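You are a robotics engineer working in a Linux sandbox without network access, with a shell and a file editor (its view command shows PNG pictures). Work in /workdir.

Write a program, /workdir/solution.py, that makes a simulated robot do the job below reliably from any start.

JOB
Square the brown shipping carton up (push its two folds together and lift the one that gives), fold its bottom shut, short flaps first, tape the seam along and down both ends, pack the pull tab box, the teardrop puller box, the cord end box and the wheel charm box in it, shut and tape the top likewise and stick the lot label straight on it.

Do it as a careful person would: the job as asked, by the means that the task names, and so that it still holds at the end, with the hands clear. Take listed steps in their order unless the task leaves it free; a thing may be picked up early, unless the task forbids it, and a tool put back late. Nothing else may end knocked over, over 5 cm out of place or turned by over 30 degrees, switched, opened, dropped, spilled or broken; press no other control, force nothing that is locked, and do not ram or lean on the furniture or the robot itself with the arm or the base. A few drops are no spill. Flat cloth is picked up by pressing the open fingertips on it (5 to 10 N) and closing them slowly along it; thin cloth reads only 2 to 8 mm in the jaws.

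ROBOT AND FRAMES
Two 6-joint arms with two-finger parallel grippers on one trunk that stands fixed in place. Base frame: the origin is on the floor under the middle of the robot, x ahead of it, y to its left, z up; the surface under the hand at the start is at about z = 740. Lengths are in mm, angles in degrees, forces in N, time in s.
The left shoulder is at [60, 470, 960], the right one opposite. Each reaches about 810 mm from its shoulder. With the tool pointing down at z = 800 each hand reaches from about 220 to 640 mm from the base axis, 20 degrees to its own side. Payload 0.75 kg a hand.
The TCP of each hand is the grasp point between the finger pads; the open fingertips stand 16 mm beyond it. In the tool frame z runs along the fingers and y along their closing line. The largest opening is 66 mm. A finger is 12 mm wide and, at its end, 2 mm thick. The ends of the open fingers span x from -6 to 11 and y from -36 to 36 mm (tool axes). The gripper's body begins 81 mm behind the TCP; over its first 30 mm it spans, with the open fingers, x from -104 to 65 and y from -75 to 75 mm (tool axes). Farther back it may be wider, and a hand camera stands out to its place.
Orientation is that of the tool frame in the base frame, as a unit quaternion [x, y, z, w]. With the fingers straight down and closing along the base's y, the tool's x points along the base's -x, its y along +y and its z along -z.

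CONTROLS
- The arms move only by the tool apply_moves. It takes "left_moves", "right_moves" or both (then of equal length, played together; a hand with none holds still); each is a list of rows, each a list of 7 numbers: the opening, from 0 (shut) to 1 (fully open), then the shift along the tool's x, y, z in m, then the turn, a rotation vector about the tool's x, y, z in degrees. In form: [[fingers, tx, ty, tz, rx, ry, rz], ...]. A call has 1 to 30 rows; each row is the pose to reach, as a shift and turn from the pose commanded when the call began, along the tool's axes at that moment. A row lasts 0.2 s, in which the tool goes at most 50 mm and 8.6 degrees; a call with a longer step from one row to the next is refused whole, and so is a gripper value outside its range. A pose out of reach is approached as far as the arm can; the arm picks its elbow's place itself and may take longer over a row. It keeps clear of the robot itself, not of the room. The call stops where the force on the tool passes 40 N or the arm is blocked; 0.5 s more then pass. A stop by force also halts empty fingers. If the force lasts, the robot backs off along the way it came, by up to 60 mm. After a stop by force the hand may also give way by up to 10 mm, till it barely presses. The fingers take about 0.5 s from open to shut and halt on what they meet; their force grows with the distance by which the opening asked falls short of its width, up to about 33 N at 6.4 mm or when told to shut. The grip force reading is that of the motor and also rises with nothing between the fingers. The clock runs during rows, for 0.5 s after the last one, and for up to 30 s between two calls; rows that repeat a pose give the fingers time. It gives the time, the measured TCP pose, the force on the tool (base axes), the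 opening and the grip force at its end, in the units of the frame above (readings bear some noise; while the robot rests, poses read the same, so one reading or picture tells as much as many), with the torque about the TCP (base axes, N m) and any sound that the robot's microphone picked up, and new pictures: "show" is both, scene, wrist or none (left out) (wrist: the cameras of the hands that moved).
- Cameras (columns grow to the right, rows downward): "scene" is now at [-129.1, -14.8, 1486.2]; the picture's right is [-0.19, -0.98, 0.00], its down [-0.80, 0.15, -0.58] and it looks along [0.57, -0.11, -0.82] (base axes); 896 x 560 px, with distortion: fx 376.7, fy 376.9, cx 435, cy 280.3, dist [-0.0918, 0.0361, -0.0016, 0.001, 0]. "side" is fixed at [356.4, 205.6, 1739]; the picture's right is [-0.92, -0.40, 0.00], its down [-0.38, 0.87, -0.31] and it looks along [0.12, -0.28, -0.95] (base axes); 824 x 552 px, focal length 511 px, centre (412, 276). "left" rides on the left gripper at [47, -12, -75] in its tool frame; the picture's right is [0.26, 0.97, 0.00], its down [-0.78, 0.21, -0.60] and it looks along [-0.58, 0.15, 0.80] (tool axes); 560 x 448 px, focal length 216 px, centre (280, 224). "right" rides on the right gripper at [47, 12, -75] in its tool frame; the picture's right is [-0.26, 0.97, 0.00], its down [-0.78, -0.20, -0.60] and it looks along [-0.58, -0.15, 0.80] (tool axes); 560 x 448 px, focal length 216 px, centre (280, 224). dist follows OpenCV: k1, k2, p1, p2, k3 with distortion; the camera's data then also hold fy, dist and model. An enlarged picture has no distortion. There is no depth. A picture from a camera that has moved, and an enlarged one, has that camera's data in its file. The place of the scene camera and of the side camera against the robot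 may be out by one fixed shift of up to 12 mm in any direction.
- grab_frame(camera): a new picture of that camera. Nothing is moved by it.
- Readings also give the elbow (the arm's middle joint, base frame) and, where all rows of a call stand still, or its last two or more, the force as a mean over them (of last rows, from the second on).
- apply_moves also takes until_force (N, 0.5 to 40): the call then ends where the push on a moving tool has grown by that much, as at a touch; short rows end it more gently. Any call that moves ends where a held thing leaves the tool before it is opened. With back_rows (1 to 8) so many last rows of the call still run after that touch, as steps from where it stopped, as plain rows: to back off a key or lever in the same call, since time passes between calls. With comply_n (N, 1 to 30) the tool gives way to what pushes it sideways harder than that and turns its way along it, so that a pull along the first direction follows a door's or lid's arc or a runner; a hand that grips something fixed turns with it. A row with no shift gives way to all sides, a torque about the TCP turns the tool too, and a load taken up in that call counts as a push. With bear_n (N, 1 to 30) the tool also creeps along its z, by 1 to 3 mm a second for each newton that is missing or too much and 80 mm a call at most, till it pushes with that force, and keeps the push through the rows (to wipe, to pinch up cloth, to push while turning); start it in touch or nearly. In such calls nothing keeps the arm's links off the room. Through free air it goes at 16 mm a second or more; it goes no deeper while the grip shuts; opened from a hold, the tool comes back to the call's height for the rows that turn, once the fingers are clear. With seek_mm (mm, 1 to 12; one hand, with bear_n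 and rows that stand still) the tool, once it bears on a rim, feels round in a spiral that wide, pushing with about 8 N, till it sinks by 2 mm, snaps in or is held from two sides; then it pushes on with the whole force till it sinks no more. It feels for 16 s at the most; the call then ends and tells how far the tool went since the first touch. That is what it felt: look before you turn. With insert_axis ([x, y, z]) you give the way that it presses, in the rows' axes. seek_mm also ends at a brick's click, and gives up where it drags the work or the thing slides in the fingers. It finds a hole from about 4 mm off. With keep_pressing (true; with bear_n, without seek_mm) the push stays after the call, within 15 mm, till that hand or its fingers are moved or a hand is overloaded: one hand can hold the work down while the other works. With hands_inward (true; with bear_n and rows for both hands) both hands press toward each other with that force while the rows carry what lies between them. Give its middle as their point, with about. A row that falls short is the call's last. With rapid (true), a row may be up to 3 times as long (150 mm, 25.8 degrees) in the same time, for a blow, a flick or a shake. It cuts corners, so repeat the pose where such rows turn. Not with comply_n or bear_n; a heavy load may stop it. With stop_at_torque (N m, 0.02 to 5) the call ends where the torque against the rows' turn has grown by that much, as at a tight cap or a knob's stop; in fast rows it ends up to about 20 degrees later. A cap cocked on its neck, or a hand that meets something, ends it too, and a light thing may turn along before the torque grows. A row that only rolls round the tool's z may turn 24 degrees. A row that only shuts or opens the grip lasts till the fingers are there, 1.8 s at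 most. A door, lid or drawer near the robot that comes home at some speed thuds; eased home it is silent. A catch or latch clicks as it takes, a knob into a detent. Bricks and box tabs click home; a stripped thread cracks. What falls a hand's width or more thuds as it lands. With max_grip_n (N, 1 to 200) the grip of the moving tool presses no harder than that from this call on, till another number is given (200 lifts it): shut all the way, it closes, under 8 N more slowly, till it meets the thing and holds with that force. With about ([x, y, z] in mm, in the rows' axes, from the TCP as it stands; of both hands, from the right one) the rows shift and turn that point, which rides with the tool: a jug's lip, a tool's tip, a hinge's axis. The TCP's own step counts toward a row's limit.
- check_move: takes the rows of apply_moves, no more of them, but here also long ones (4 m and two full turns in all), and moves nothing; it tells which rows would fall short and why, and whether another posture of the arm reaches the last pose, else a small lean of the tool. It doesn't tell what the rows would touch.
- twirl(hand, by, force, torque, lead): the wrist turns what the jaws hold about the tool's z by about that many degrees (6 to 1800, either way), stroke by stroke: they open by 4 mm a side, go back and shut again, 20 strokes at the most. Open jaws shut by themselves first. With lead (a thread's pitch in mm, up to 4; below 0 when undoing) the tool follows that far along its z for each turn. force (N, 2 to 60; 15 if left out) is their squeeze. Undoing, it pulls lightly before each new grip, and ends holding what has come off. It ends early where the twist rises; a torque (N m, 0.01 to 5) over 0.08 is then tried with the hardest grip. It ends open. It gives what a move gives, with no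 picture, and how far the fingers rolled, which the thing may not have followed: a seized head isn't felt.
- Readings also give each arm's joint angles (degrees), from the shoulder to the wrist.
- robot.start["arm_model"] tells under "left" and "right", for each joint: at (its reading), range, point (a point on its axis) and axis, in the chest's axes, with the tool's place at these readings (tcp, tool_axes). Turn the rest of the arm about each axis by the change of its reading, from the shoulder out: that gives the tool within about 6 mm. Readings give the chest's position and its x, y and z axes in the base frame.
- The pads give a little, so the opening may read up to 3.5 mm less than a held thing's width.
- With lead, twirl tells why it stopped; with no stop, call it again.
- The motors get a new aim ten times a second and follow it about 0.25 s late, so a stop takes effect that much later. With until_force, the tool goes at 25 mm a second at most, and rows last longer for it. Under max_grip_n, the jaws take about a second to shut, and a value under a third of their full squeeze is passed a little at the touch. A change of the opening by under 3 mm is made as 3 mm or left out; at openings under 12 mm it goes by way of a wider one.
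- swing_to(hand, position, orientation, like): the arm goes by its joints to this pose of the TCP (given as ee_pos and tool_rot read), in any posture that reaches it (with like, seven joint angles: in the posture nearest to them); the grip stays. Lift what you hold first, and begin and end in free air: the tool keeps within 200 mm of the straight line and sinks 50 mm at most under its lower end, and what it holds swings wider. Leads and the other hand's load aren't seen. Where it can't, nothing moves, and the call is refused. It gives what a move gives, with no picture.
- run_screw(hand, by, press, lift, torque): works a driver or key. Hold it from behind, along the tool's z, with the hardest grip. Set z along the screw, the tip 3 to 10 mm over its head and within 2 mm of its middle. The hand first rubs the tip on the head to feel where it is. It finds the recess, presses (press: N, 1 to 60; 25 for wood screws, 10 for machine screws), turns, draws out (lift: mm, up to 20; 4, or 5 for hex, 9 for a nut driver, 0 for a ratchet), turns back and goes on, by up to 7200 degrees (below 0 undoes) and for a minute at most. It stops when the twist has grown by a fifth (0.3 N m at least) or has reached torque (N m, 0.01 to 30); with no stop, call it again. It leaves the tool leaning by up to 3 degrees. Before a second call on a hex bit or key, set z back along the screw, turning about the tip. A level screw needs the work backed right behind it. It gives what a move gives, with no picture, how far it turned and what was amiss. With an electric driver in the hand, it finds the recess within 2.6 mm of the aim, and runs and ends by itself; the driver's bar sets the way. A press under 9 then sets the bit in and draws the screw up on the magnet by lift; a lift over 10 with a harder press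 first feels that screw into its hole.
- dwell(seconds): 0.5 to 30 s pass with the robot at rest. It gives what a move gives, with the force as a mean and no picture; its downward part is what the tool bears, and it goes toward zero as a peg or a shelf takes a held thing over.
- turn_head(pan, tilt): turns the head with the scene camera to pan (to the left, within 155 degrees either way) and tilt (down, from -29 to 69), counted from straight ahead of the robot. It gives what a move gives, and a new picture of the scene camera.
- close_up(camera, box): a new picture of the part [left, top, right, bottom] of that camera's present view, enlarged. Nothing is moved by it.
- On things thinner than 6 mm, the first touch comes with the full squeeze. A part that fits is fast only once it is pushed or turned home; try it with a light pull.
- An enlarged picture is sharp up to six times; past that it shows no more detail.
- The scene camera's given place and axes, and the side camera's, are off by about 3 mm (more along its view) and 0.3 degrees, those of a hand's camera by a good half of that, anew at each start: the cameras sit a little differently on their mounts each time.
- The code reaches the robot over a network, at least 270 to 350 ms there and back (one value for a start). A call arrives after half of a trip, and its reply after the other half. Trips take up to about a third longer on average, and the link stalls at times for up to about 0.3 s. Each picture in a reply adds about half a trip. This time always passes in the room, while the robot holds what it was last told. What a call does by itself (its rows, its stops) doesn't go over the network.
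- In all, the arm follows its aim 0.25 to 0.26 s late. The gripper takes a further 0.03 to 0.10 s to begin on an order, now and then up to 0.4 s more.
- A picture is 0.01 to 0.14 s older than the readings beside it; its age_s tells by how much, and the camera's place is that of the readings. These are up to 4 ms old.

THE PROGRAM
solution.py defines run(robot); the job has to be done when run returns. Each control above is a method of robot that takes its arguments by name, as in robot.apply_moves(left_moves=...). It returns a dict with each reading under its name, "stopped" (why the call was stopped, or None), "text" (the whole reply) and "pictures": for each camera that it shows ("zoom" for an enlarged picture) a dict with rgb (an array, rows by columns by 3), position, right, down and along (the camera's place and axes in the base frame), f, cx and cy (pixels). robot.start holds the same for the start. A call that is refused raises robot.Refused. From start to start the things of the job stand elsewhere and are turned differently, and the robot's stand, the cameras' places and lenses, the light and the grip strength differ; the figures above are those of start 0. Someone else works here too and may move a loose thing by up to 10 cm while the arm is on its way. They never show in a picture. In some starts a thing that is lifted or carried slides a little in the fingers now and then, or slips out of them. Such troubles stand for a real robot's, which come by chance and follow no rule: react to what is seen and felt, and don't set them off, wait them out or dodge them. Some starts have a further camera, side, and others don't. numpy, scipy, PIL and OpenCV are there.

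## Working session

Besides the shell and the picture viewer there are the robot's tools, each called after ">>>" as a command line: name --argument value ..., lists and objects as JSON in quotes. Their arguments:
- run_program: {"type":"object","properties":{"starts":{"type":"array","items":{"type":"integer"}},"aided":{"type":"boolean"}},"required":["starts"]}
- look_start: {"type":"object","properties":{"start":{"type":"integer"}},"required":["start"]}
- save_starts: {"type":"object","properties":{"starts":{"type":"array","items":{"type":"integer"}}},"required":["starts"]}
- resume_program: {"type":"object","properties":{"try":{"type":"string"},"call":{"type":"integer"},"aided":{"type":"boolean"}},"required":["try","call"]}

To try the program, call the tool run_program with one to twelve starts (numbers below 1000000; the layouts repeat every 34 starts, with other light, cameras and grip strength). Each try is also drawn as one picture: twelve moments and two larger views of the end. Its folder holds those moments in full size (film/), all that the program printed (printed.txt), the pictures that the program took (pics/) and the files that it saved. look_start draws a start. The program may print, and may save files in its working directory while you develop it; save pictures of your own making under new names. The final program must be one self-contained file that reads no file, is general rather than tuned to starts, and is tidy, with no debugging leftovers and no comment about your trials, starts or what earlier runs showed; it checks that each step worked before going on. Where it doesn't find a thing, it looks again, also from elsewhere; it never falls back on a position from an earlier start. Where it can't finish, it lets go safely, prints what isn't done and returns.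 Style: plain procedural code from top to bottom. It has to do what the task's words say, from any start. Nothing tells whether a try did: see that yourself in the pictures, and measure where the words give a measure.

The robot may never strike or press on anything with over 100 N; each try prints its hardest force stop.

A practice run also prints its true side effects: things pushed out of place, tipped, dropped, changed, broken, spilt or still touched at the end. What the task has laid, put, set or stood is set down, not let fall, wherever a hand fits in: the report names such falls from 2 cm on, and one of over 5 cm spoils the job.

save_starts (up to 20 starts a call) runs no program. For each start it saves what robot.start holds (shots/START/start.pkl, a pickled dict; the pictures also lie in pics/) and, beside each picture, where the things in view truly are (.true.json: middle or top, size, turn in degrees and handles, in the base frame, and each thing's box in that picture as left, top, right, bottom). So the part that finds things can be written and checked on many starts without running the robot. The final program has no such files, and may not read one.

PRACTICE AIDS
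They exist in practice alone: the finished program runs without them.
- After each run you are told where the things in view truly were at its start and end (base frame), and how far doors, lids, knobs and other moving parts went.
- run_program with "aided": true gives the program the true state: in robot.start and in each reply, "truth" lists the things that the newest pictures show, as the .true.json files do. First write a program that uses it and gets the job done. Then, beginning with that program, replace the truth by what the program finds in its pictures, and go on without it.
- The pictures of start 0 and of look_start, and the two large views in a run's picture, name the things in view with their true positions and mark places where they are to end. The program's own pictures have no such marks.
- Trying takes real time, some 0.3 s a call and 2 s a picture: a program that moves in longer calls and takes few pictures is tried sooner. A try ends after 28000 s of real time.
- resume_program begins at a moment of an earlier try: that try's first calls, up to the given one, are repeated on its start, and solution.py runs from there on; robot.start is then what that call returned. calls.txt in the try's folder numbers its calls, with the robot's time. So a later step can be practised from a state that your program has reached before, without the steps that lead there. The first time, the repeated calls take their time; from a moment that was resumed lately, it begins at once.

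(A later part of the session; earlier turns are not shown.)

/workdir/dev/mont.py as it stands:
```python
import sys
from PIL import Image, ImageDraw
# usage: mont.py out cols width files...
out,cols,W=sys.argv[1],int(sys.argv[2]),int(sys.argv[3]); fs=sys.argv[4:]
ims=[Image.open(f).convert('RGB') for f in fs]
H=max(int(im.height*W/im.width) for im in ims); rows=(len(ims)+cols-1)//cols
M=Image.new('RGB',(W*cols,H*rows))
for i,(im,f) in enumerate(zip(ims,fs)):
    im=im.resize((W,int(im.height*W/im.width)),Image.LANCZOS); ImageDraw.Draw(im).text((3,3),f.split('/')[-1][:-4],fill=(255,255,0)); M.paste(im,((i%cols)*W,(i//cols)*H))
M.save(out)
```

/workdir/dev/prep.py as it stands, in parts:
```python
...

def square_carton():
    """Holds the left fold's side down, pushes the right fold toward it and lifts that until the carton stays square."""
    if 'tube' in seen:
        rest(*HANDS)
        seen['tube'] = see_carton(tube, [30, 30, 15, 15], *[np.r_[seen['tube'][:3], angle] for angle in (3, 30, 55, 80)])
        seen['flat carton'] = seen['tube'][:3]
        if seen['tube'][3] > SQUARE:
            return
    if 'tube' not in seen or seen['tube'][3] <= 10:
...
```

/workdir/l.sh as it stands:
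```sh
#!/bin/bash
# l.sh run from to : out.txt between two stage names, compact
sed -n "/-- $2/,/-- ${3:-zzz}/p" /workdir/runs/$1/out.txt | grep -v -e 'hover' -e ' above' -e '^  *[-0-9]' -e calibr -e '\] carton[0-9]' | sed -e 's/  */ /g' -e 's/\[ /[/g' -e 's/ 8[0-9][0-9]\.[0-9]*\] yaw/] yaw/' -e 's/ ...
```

```bash
cd /workdir; for s in 35 39 49 54 40; do echo "== $s"; sed -n '/-- square/,$p' runs/080_start$s/out.txt | grep -v "TROUBLE\|^  *[-0-9]" | sed -E 's/  */ /g; s/\(the readings.*//' | cut -c1-120 | head -24; done
```

```text
== 35
[259] -- square
[278] search flat carton
[301] search flat carton
[324] search flat carton
[346] search flat carton
[376] lip in 25 6.0
[379] lip 742.0 6.5 3.1
[395] carton01 [ 461.4 -126.8 -16.2 39.8] share 0.64
[424] deeper 2.6 8.4
[424] carton02 [ 470.5 -132.2 -16. 36.1] share 0.66
Trying again, as the left fingers slipped off the carton.
[449] carton03 [ 480.1 -102.3 -17.6 50.8] share 0.81
[457] carton04 [ 482.4 -101.4 -18.8 50.4] share 0.61
[470] lip in 0 3.8
[472] lip 741.8 6.5 3.2
[492] carton05 [494.1 -98.5 -16.5 80.8] share 0.49
[508] carton06 [497. -96.8 -17.2 86.4] share 0.51
[524] -- stand
[524] carton07 [504. -87.3 -29.6 86.9] share 0.19
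Trying again, as the carton does not look as it should.
 >> heard: thud, thud, thud
[529] carton08 [504. -88.4 -28.9 86.9] share 0.18
Trying again, as the carton does not look as it should.
[535] carton09 [504. -87.4 -29.3 86.9] share 0.17
== 39
[239] -- square
[259] search flat carton
[283] search flat carton
[305] search flat carton
[348] lip in 50 3.8
[350] lip 741.3 6.5 3.0
[366] carton01 [ 462.2 -153. -9.4 40.6] share 0.51
[394] deeper 2.5 8.5
[394] carton02 [ 463.8 -154. -9.1 35.8] share 0.54
[413] carton03 [ 428.8 -122. -7.3 96. ] share 0.25
Trying again, as the carton does not look as it should.
[429] carton04 [ 431.1 -162.2 -20.1 69.6] share 0.78
[437] carton05 [ 430.8 -162.3 -21.2 69.7] share 0.64
[449] lip in 50 4.3
[452] lip 741.3 6.5 2.9
[470] carton06 [ 439. -153.6 -18.9 85.6] share 0.58
[487] -- stand
[487] carton07 [ 401.9 -128.8 -30.6 72. ] share 0.72
[494] carton08 [ 406.6 -123.3 -30. 68.8] share 0.64
[517] carton09 [389.1 -44.2 -2.1 -0. ] share 0.12
Trying again, as the carton does not look as it should.
[522] carton10 [ 331.7 -224.8 -3.2 74.2] share 0.18
Trying again, as the carton does not look as it should.
[528] carton11 [ 332.5 -223.8 -3.7 73.7] share 0.17
== 49
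[232] -- square
[270] lip in 50 4.2
[273] lip 742.3 6.5 3.2
[288] carton01 [ 519.3 -130.6 -4. 38.2] share 0.60
[315] deeper 2.6 7.8
[315] carton02 [ 519. -130.6 -4. 35. ] share 0.61
[333] carton03 [ 477.1 -103.3 -2.4 97.9] share 0.25
Trying again, as the carton does not look as it should.
[351] carton04 [ 483.5 -149.3 -17. 71.1] share 0.90
[360] carton05 [ 484.6 -148.8 -17.3 70.4] share 0.64
[376] lip in 0 4.3
[380] lip 742.4 6.5 3.0
[398] carton06 [ 447.4 -114.4 -15.2 90.1] share 0.28
Trying again, as the carton does not look as it should.
 >> heard: thud, thud
[417] carton07 [ 480.1 -148. -13.1 7.2] share 0.15
== 54
[246] -- square
[287] lip in 50 3.4
[289] lip 742.6 6.5 3.0
[305] carton01 [ 475.4 -201.9 -22.4 42. ] share 0.59
[332] deeper 2.3 8.6
[332] carton02 [ 485.2 -206.7 -22.3 37.9] share 0.57
Trying again, as the left fingers slipped off the carton.
[357] carton03 [ 497.6 -174.5 -23.1 50.2] share 0.72
[366] carton04 [ 499.3 -173.9 -23.9 49.9] share 0.60
[382] lip in 0 4.6
[385] lip 742.5 6.5 3.2
[404] carton05 [ 511.9 -162.9 -17.2 80.6] share 0.48
[420] carton06 [ 512.8 -159.3 -19.4 84.4] share 0.57
 >> stopped in row 13 (right hand): the force on the tool passed its limit at 42 N 
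Trying again, as stopped in row 13 (right hand): the force on the tool passed its limit at 42 N 
 >> heard: thud
[448] carton07 [392. -80.9 -7.3 7.5] share 0.32
== 40
[264] -- square
[299] lip in 25 4.6
[301] lip 742.6 6.5 3.3
[316] carton01 [ 441.7 -238.8 -28.5 38.9] share 0.61
[345] deeper 2.9 8.9
[345] carton02 [ 442.2 -239.7 -28.1 34.5] share 0.56
[364] carton03 [ 446.3 -217. -23.9 91.3] share 0.26
Trying again, as the carton does not look as it should.
[384] carton04 [ 400.6 -262.4 -44.8 63.7] share 0.54
[394] carton05 [ 395.2 -265.5 -45.7 66.2] share 0.56
[407] lip in 25 3.9
[409] lip 742.6 6.5 3.0
[427] carton06 [ 410.5 -257.1 -41.5 85.2] share 0.57
[443] carton07 [ 422.1 -249.6 -38.4 87.4] share 0.60
[460] -- stand
[460] carton08 [ 400.3 -198.7 -55.9 83.1] share 0.36
Trying again, as the carton does not look as it should.
[466] carton09 [ 442.1 -177.2 -58.5 80.4] share 0.38
Trying again, as the carton does not look as it should.
[472] carton10 [ 395.4 -201.6 -56.1 85. ] share 0.37
```

```bash
cd /workdir && cp runs/080_start49/carton02.png /tmp/49_02.png; cp runs/080_start49/carton03.png /tmp/49_03.png; cp runs/080_start35/carton02.png /tmp/35_02.png; cp runs/080_start35/carton06.png /tmp/35_06.png;  cp runs/080_start40/carton03.png /tmp/40_03.png; cp runs/080_start39/carton03.png /tmp/39_03.png; python3 dev/mont.py v/a.png 3 520 /tmp/49_02.png /tmp/49_03.png /tmp/40_03.png /tmp/39_03.png /tmp/35_02.png /tmp/35_06.png; grep -A14 "hold_lip:1844" runs/080_start49/log.txt | head -16 | sed 's/square_carton//; s/ q\[.*//' | cut -c1-120
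```

```text
274 :1889 hold_lip:1844 l [398 -71 745] e[1.9 0.5 0.2] r[-2 3 2] F[1 -4 15] w0.0
277 :1900 r [456 -397 765] e[-0.1 -0.7 -1.6] r[0 -0 -0] F[-2 -0 4] w65.9
279 :1901 r [456 -397 750] e[-0.5 -0.9 -0.9] r[-0 0 0] F[-2 -2 4] w65.9
280 :1902 feel:330 r [456 -397 744] e[-1.6 -0.5 -1.5] r[-0 0 0] F[-5 -1 5] w65.9
281 :1902 feel:330 r [456 -397 738] e[-1.3 -0.5 1.6] r[-0 0 -0] F[-7 -3 13] w65.5
282 :1902 feel:341 r [456 -397 739] e[-1 -0.3 -0.1] r[0 0 -1] F[-8 -1 12] w65.5
284 :1904 r [457 -382 742] e[2.5 -1.6 0.4] r[0 0 -1] F[-1 -4 -6] w65.9
288 :1905 sweep:1895 r [461 -345 825] e[2.1 -3.8 0.9] r[0 0 -1] F[0 -3 -8] w65.9
295 :1912 sweep:1895 r [474 -189 871] e[1.9 0.8 2.4] r[1 0 -0] F[-10 -5 3] w65.9
303 :1914 sweep:1895 r [459 -359 803] e[1.7 1.3 0.4] r[0 -0 0] F[2 0 5] w65.9
306 :1916 hold_deeper:1863 leave_lip:1856 l [397 -69 756] e[0.5 0.9 -0.5] r[-0 0 0] F[7 -16 -9] w0.0
309 :1916 hold_deeper:1864 l [410 -70 750] e[0.4 -1.7 1.1] r[-0 -0 -0] F[-6 13 5] w0.0
310 :1916 hold_deeper:1865 settle:315 l [410 -70 750] e[-0.3 0.1 0.9] r[-0 0 0] F[-5 15 4] w0.0
311 :1916 hold_deeper:1866 feel:330 l [410 -70 742] e[0.3 -1.9 3.9] r[-0 -0 -0] F[-4 12 8] w0.0
312 :1916 hold_deeper:1866 feel:330 l [410 -70 734] e[2 -4.7 11.4] r[-1 -1 -0] F[-6 12 12] w0.0
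--
```

View /workdir/v/a.png

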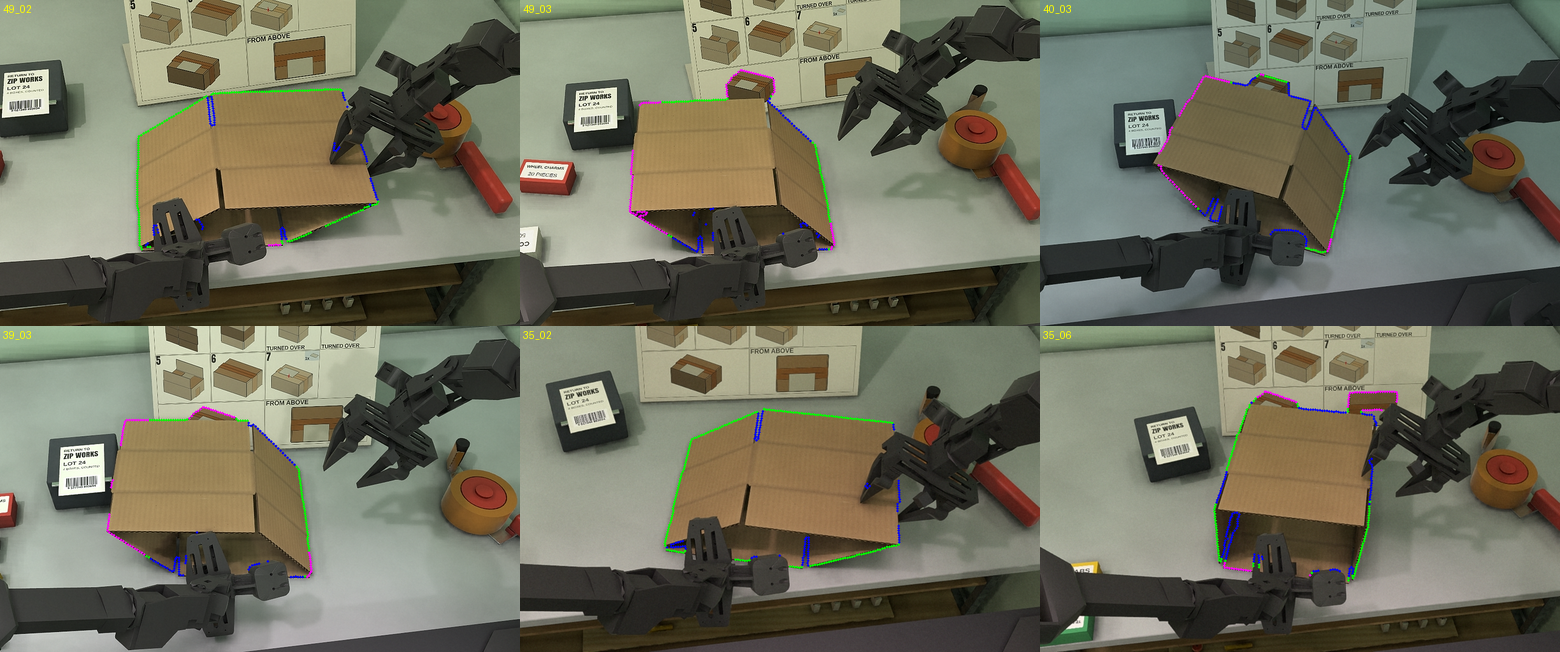

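```bash
cd /workdir && grep "leave_lip" runs/080_start{35,54,39,40}/log.txt | sed 's/square_carton//; s/ q\[.*//; s/runs.080_//' | cut -c1-120; for s in 44 52; do grep -A3 "fold_long_flaps" runs/080_start$s/log.txt | tail -8 | sed 's/fold_long_flaps//' | cut -c1-150;  sed -n '/-- shortb/,$p' runs/080_start$s/out.txt | grep -v "F [-0-9]" | cut -c1-110 | head -12; done; grep "search flat" -c runs/080_start*/out.txt; grep drag_flat runs/080_start35/log.txt | sed 's/square_carton//; s/ q\[.*//' | cut -c1-110 | head -12; grep " site" runs/080_start{35,39}/out.txt
```

```text
start35/log.txt:414 :1916 hold_deeper:1863 leave_lip:1856 l [349 -72 756] e[1.4 1.5 0.7] r[0 0 0] F[4 -13 -4] w0.0
start35/log.txt:512 :1934 leave_lip:1856 l [378 -65 755] e[1.2 1.1 -1.5] r[1 0 0] F[6 -11 -4] w0.0
start54/log.txt:323 :1916 hold_deeper:1863 leave_lip:1856 l [376 -113 757] e[1 1.9 -0 ] r[0 0 0] F[6 -14 -5] w0.0
start39/log.txt:384 :1916 hold_deeper:1863 leave_lip:1856 l [351 -85 755] e[-0.1 0.7 1.2] r[0 0 0] F[5 -18 -9] w0.0
start39/log.txt:475 :1934 leave_lip:1856 l [345 -76 754] e[0.9 0.5 0.6] r[0 -0 -0] F[6 -14 -5] w0.0
start40/log.txt:335 :1916 hold_deeper:1863 leave_lip:1856 l [346 -155 756] e[0.9 0.1 0.7] r[-0 0 0] F[5 -18 -11] w0.0
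start40/log.txt:447 :1934 leave_lip:1856 l [352 -155 756] e[0.3 1.3 -1.8] r[0 0 0] F[4 -11 -6] w0.0
560 :1120 pinch_flap:1027 r [489 -174 970] e[-0.2 0.2 -1 ] r[-0 -0 -0] F[5 1 5] w2.3 q[16 35 74 58 84 72]
565 :1120 r [433 -194 926] e[1.1 -1.5 0.5] r[0 1 -1] F[2 1 6] w2.7 q[14 24 122 106 69 -41]
568 :1123 l [360 -41 937] e[-7.6 -3.2 -3.7] r[1 1 -0] F[-0 -4 8] w66.1 q[58 32 69 7 53 -16]
572 :1125 r [467 -288 976] e[0 -0.5 0.7] r[0 -0 0] F[1 2 -8] w23.6 q[-1 18 113 83 75 -13]
574 :1127 hold_shut:1095 l [360 -41 913] e[-2.7 2.2 -3.2] r[1 1 1] F[5 -9 22] w35.7 q[57 33 71 7 50 -16]
577 tape_up:1307 take_gun:1210 grip_gun:1171 hover:868 r [466 -294 978] e[0.5 -0.5 2.3] r[0 -0 0] F[3 1 -6] w23.6 q[-1 18 112 83 75 -13]
582 tape_up:1307 take_gun:1210 grip_gun:1171 hover:869 r [444 -569 844] e[-1.5 -1.9 -0.2] r[-0 0 -0] F[1 -0 5] w65.4 q[-14 19 108 -0 53 -22]
584 tape_up:1307 take_gun:1210 grip_gun:1173 r [447 -566 802] e[-2.2 -0.7 -0.5] r[-0 0 0] F[1 0 3] w65.4 q[-13 25 109 -0 47 -21]
[478] -- shortb
[482] carton10 [388.8 -50.9   0.5  -2. ] share 0.84
[503] carton11 [ 385.1 -108.8   19.1    1.1] share 0.88
[514] carton12 [ 385.8 -111.1   19.9    0.8] share 0.79
[519] straddle [-1.8 -0.5 -2.7]
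[530] -- longb
[576] -- gunb
[601] gun13 [-2.9  0.3 -2.1 -1.2  5.  -0.2] share 0.68
[601] carton14 [395.5 -95.3  18.6  -1.8] share 0.70
[607] gun15 [-3.7  0.3 -1.7 -0.9  5.  -0.2] share 0.66
Trying again, as the tape did not stick on an end wall.
[656] gun16 [-7.   0.5 -2.3 -1.2  3.1  0.3] share 0.61
490 :1120 pinch_flap:1027 r [487 -165 970] e[-0.9 0.6 -1.2] r[-0 -0 0] F[-14 -4 2] w2.5 q[17 37 70 58 86 72]
495 :1120 r [432 -189 926] e[1.4 -0.4 1.4] r[0 1 -1] F[2 1 6] w2.8 q[13 25 120 102 70 -38]
498 :1123 l [351 -39 937] e[-6.8 -0.6 -2.9] r[1 1 -1] F[-0 -3 8] w66.0 q[59 28 74 5 51 -11]
502 :1125 r [471 -281 976] e[0.5 -0.3 -0.4] r[-0 0 -0] F[1 2 -7] w23.6 q[-1 20 109 81 77 -11]
504 :1127 hold_shut:1095 l [351 -39 913] e[-1.7 4.1 -4 ] r[1 1 0] F[5 -10 19] w32.9 q[59 30 76 5 48 -11]
507 tape_up:1307 take_gun:1210 grip_gun:1171 hover:868 r [470 -286 978] e[1.1 -0.1 1.4] r[-0 -0 -0] F[2 1 -6] w23.6 q[-1 20 109 81 77 -11]
512 tape_up:1307 take_gun:1210 grip_gun:1171 hover:869 r [400 -627 844] e[-0.6 -1.1 0 ] r[-0 -0 0] F[2 -1 4] w65.4 q[-24 16 113 -0 51 -45]
514 tape_up:1307 take_gun:1210 grip_gun:1173 r [403 -625 802] e[-0.7 -0.4 -0.2] r[-0 0 0] F[1 -1 4] w65.4 q[-24 21 114 -1 44 -44]
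[410] -- shortb
[414] carton09 [387.9 -49.6   0.5  -3. ] share 0.87
[435] carton10 [ 380.1 -108.    22.1   -1.7] share 0.78
[446] carton11 [ 380.7 -108.2   23.    -2.2] share 0.77
[450] straddle [-2.4 -0.1 -3.3]
[461] -- longb
[505] -- gunb
[525] gun12 [-1.7 -0.8 -3.5 -1.1  5.2 -0.3] share 0.61
[525] carton13 [386.5 -92.   19.8  -2.7] share 0.58
[531] gun14 [-2.6 -0.8 -3.  -0.8  5.2 -0.6] share 0.66
Trying again, as the tape did not stick on an end wall.
[561] gun15 [-7.6 -0.7 -3.4 -1.1  5.   0.2] share 0.61
runs/080_start35/out.txt:5
runs/080_start39/out.txt:4
runs/080_start40/out.txt:1
runs/080_start43/out.txt:2
runs/080_start44/out.txt:1
runs/080_start49/out.txt:1
runs/080_start52/out.txt:1
runs/080_start54/out.txt:1
265 :1880 drag_flat_carton:1609 r [472 -226 860] e[-0.1 1.2 0.7] r[0 -0 0] F[-12 -6 1] w65.9
267 :1880 drag_flat_carton:1612 r [472 -226 765] e[-0.4 0.5 0.5] r[0 0 -0] F[2 2 4] w65.9
269 :1880 drag_flat_carton:1613 r [472 -226 749] e[0.2 0.7 1.9] r[0 -0 -0] F[4 3 15] w65.9
275 :1880 drag_flat_carton:1615 r [419 -241 749] e[-4.9 4.8 2.2] r[0 0 -0] F[2 2 -2] w65.9
278 :1880 drag_flat_carton:1616 r [419 -241 900] e[1.7 2.6 0.2] r[0 -0 -0] F[2 0 -7] w65.9
280 :1880 drag_flat_carton:1604 find:850 sightings:841 rest:811 r [419 -241 1000] e[-0.7 1.5 -0.7] r[0 -0 -0] 
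284 :1880 drag_flat_carton:1604 find:850 sightings:841 rest:812 r [240 -520 1040] e[2.1 -0.6 0.9] r[-0 0 0] F[
290 :1880 drag_flat_carton:1609 r [429 -240 860] e[-1 1.7 1.9] r[0 -0 -0] F[-9 -6 1] w65.9
292 :1880 drag_flat_carton:1612 r [429 -240 765] e[-1.2 0.8 1.9] r[0 -0 -0] F[2 1 4] w65.9
295 :1880 drag_flat_carton:1613 r [429 -240 749] e[-1 0.7 2.3] r[0 -0 -0] F[2 0 16] w65.9
298 :1880 drag_flat_carton:1615 r [419 -241 749] e[-4.1 5.4 2.2] r[1 0 -0] F[3 4 -3] w65.9
301 :1880 drag_flat_carton:1616 r [419 -241 900] e[-0.2 1.8 0.1] r[0 -0 -0] F[-0 1 -8] w65.9
runs/080_start35/out.txt:[64] site [ 465.  -130.   -22.5] [ 421.2 -117.2   25.3] 282 487
runs/080_start39/out.txt:[68] site [ 465.  -155.   -13.5] [ 333.7 -187.6   37.6] 219 445
```

```bash
cd /workdir; wc -l dev/*.py | tail -40; cat b.sh r.sh k.sh
```

```text
    39 dev/e9.py
    11 dev/ed.py
   271 dev/find.py
    18 dev/fitk.py
    31 dev/fric.py
    14 dev/kin.py
    20 dev/lay.py
   137 dev/lib0.py
    14 dev/m1.py
    55 dev/m2.py
    10 dev/mont.py
    12 dev/off.py
    17 dev/offl.py
    30 dev/ol.py
   468 dev/prep.py
    18 dev/rect.py
    28 dev/srch.py
    27 dev/srch2.py
    42 dev/srch3.py
   528 dev/steps.py
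    11 dev/sweep.py
    48 dev/t1.py
    14 dev/t10.py
    32 dev/t11.py
    13 dev/t12.py
    10 dev/t13.py
    11 dev/t14.py
    10 dev/t15.py
    14 dev/t2.py
    23 dev/t3.py
    11 dev/t4.py
    14 dev/t5.py
    21 dev/t6.py
    23 dev/t7.py
    14 dev/t8.py
    12 dev/t9.py
     7 dev/tp.py
   167 dev/vision.py
   119 dev/vision0.py
  3907 total
#!/bin/bash
# b.sh files... : build solution.py from core + dbg + given dev files
cd /workdir; f=""; for x in "$@"; do f="$f dev/$x.py"; done; cat dev/core.py dev/dbg.py $f > solution.py; python3 -m py_compile solution.py
#!/bin/bash
# r.sh [UNTIL=stage] run:mark ... : build solution.py for resumes at these marks; prints the call numbers
cd /workdir
python3 - "$@" > dev/_state.py <<'P'
import sys,glob,json
S=[]
for a in sys.argv[1:]:
    if '=' in a: print('%s=%r'%tuple(a.split('='))); continue
    run,mk=a.split(':'); d=sorted(glob.glob(f'/workdir/runs/{run}*'),key=len)[0]
    L=[l for l in open(d+'/marks.txt') if l.split()[0]==mk][-1]; st=json.loads(L.split(' ',1)[1]); S.append(st)
    print(d.split('/')[-1],[l.strip() for l in open(d+'/calls.txt') if 'dwell' in l and abs(float(l.split()[1])-st['time'])<.6],file=sys.stderr)
print('STATES=%r'%S)
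P
./b.sh _state vision find steps prep m2
#!/bin/bash
# k.sh run from [to]
./l.sh "$@" | sed -E 's/ (bbf|fbf|lbf|rbf)=90//g; s/ (btf|ftf|ltf|rtf)=90//g; s/ \| L \[[^]]*\]//'
```

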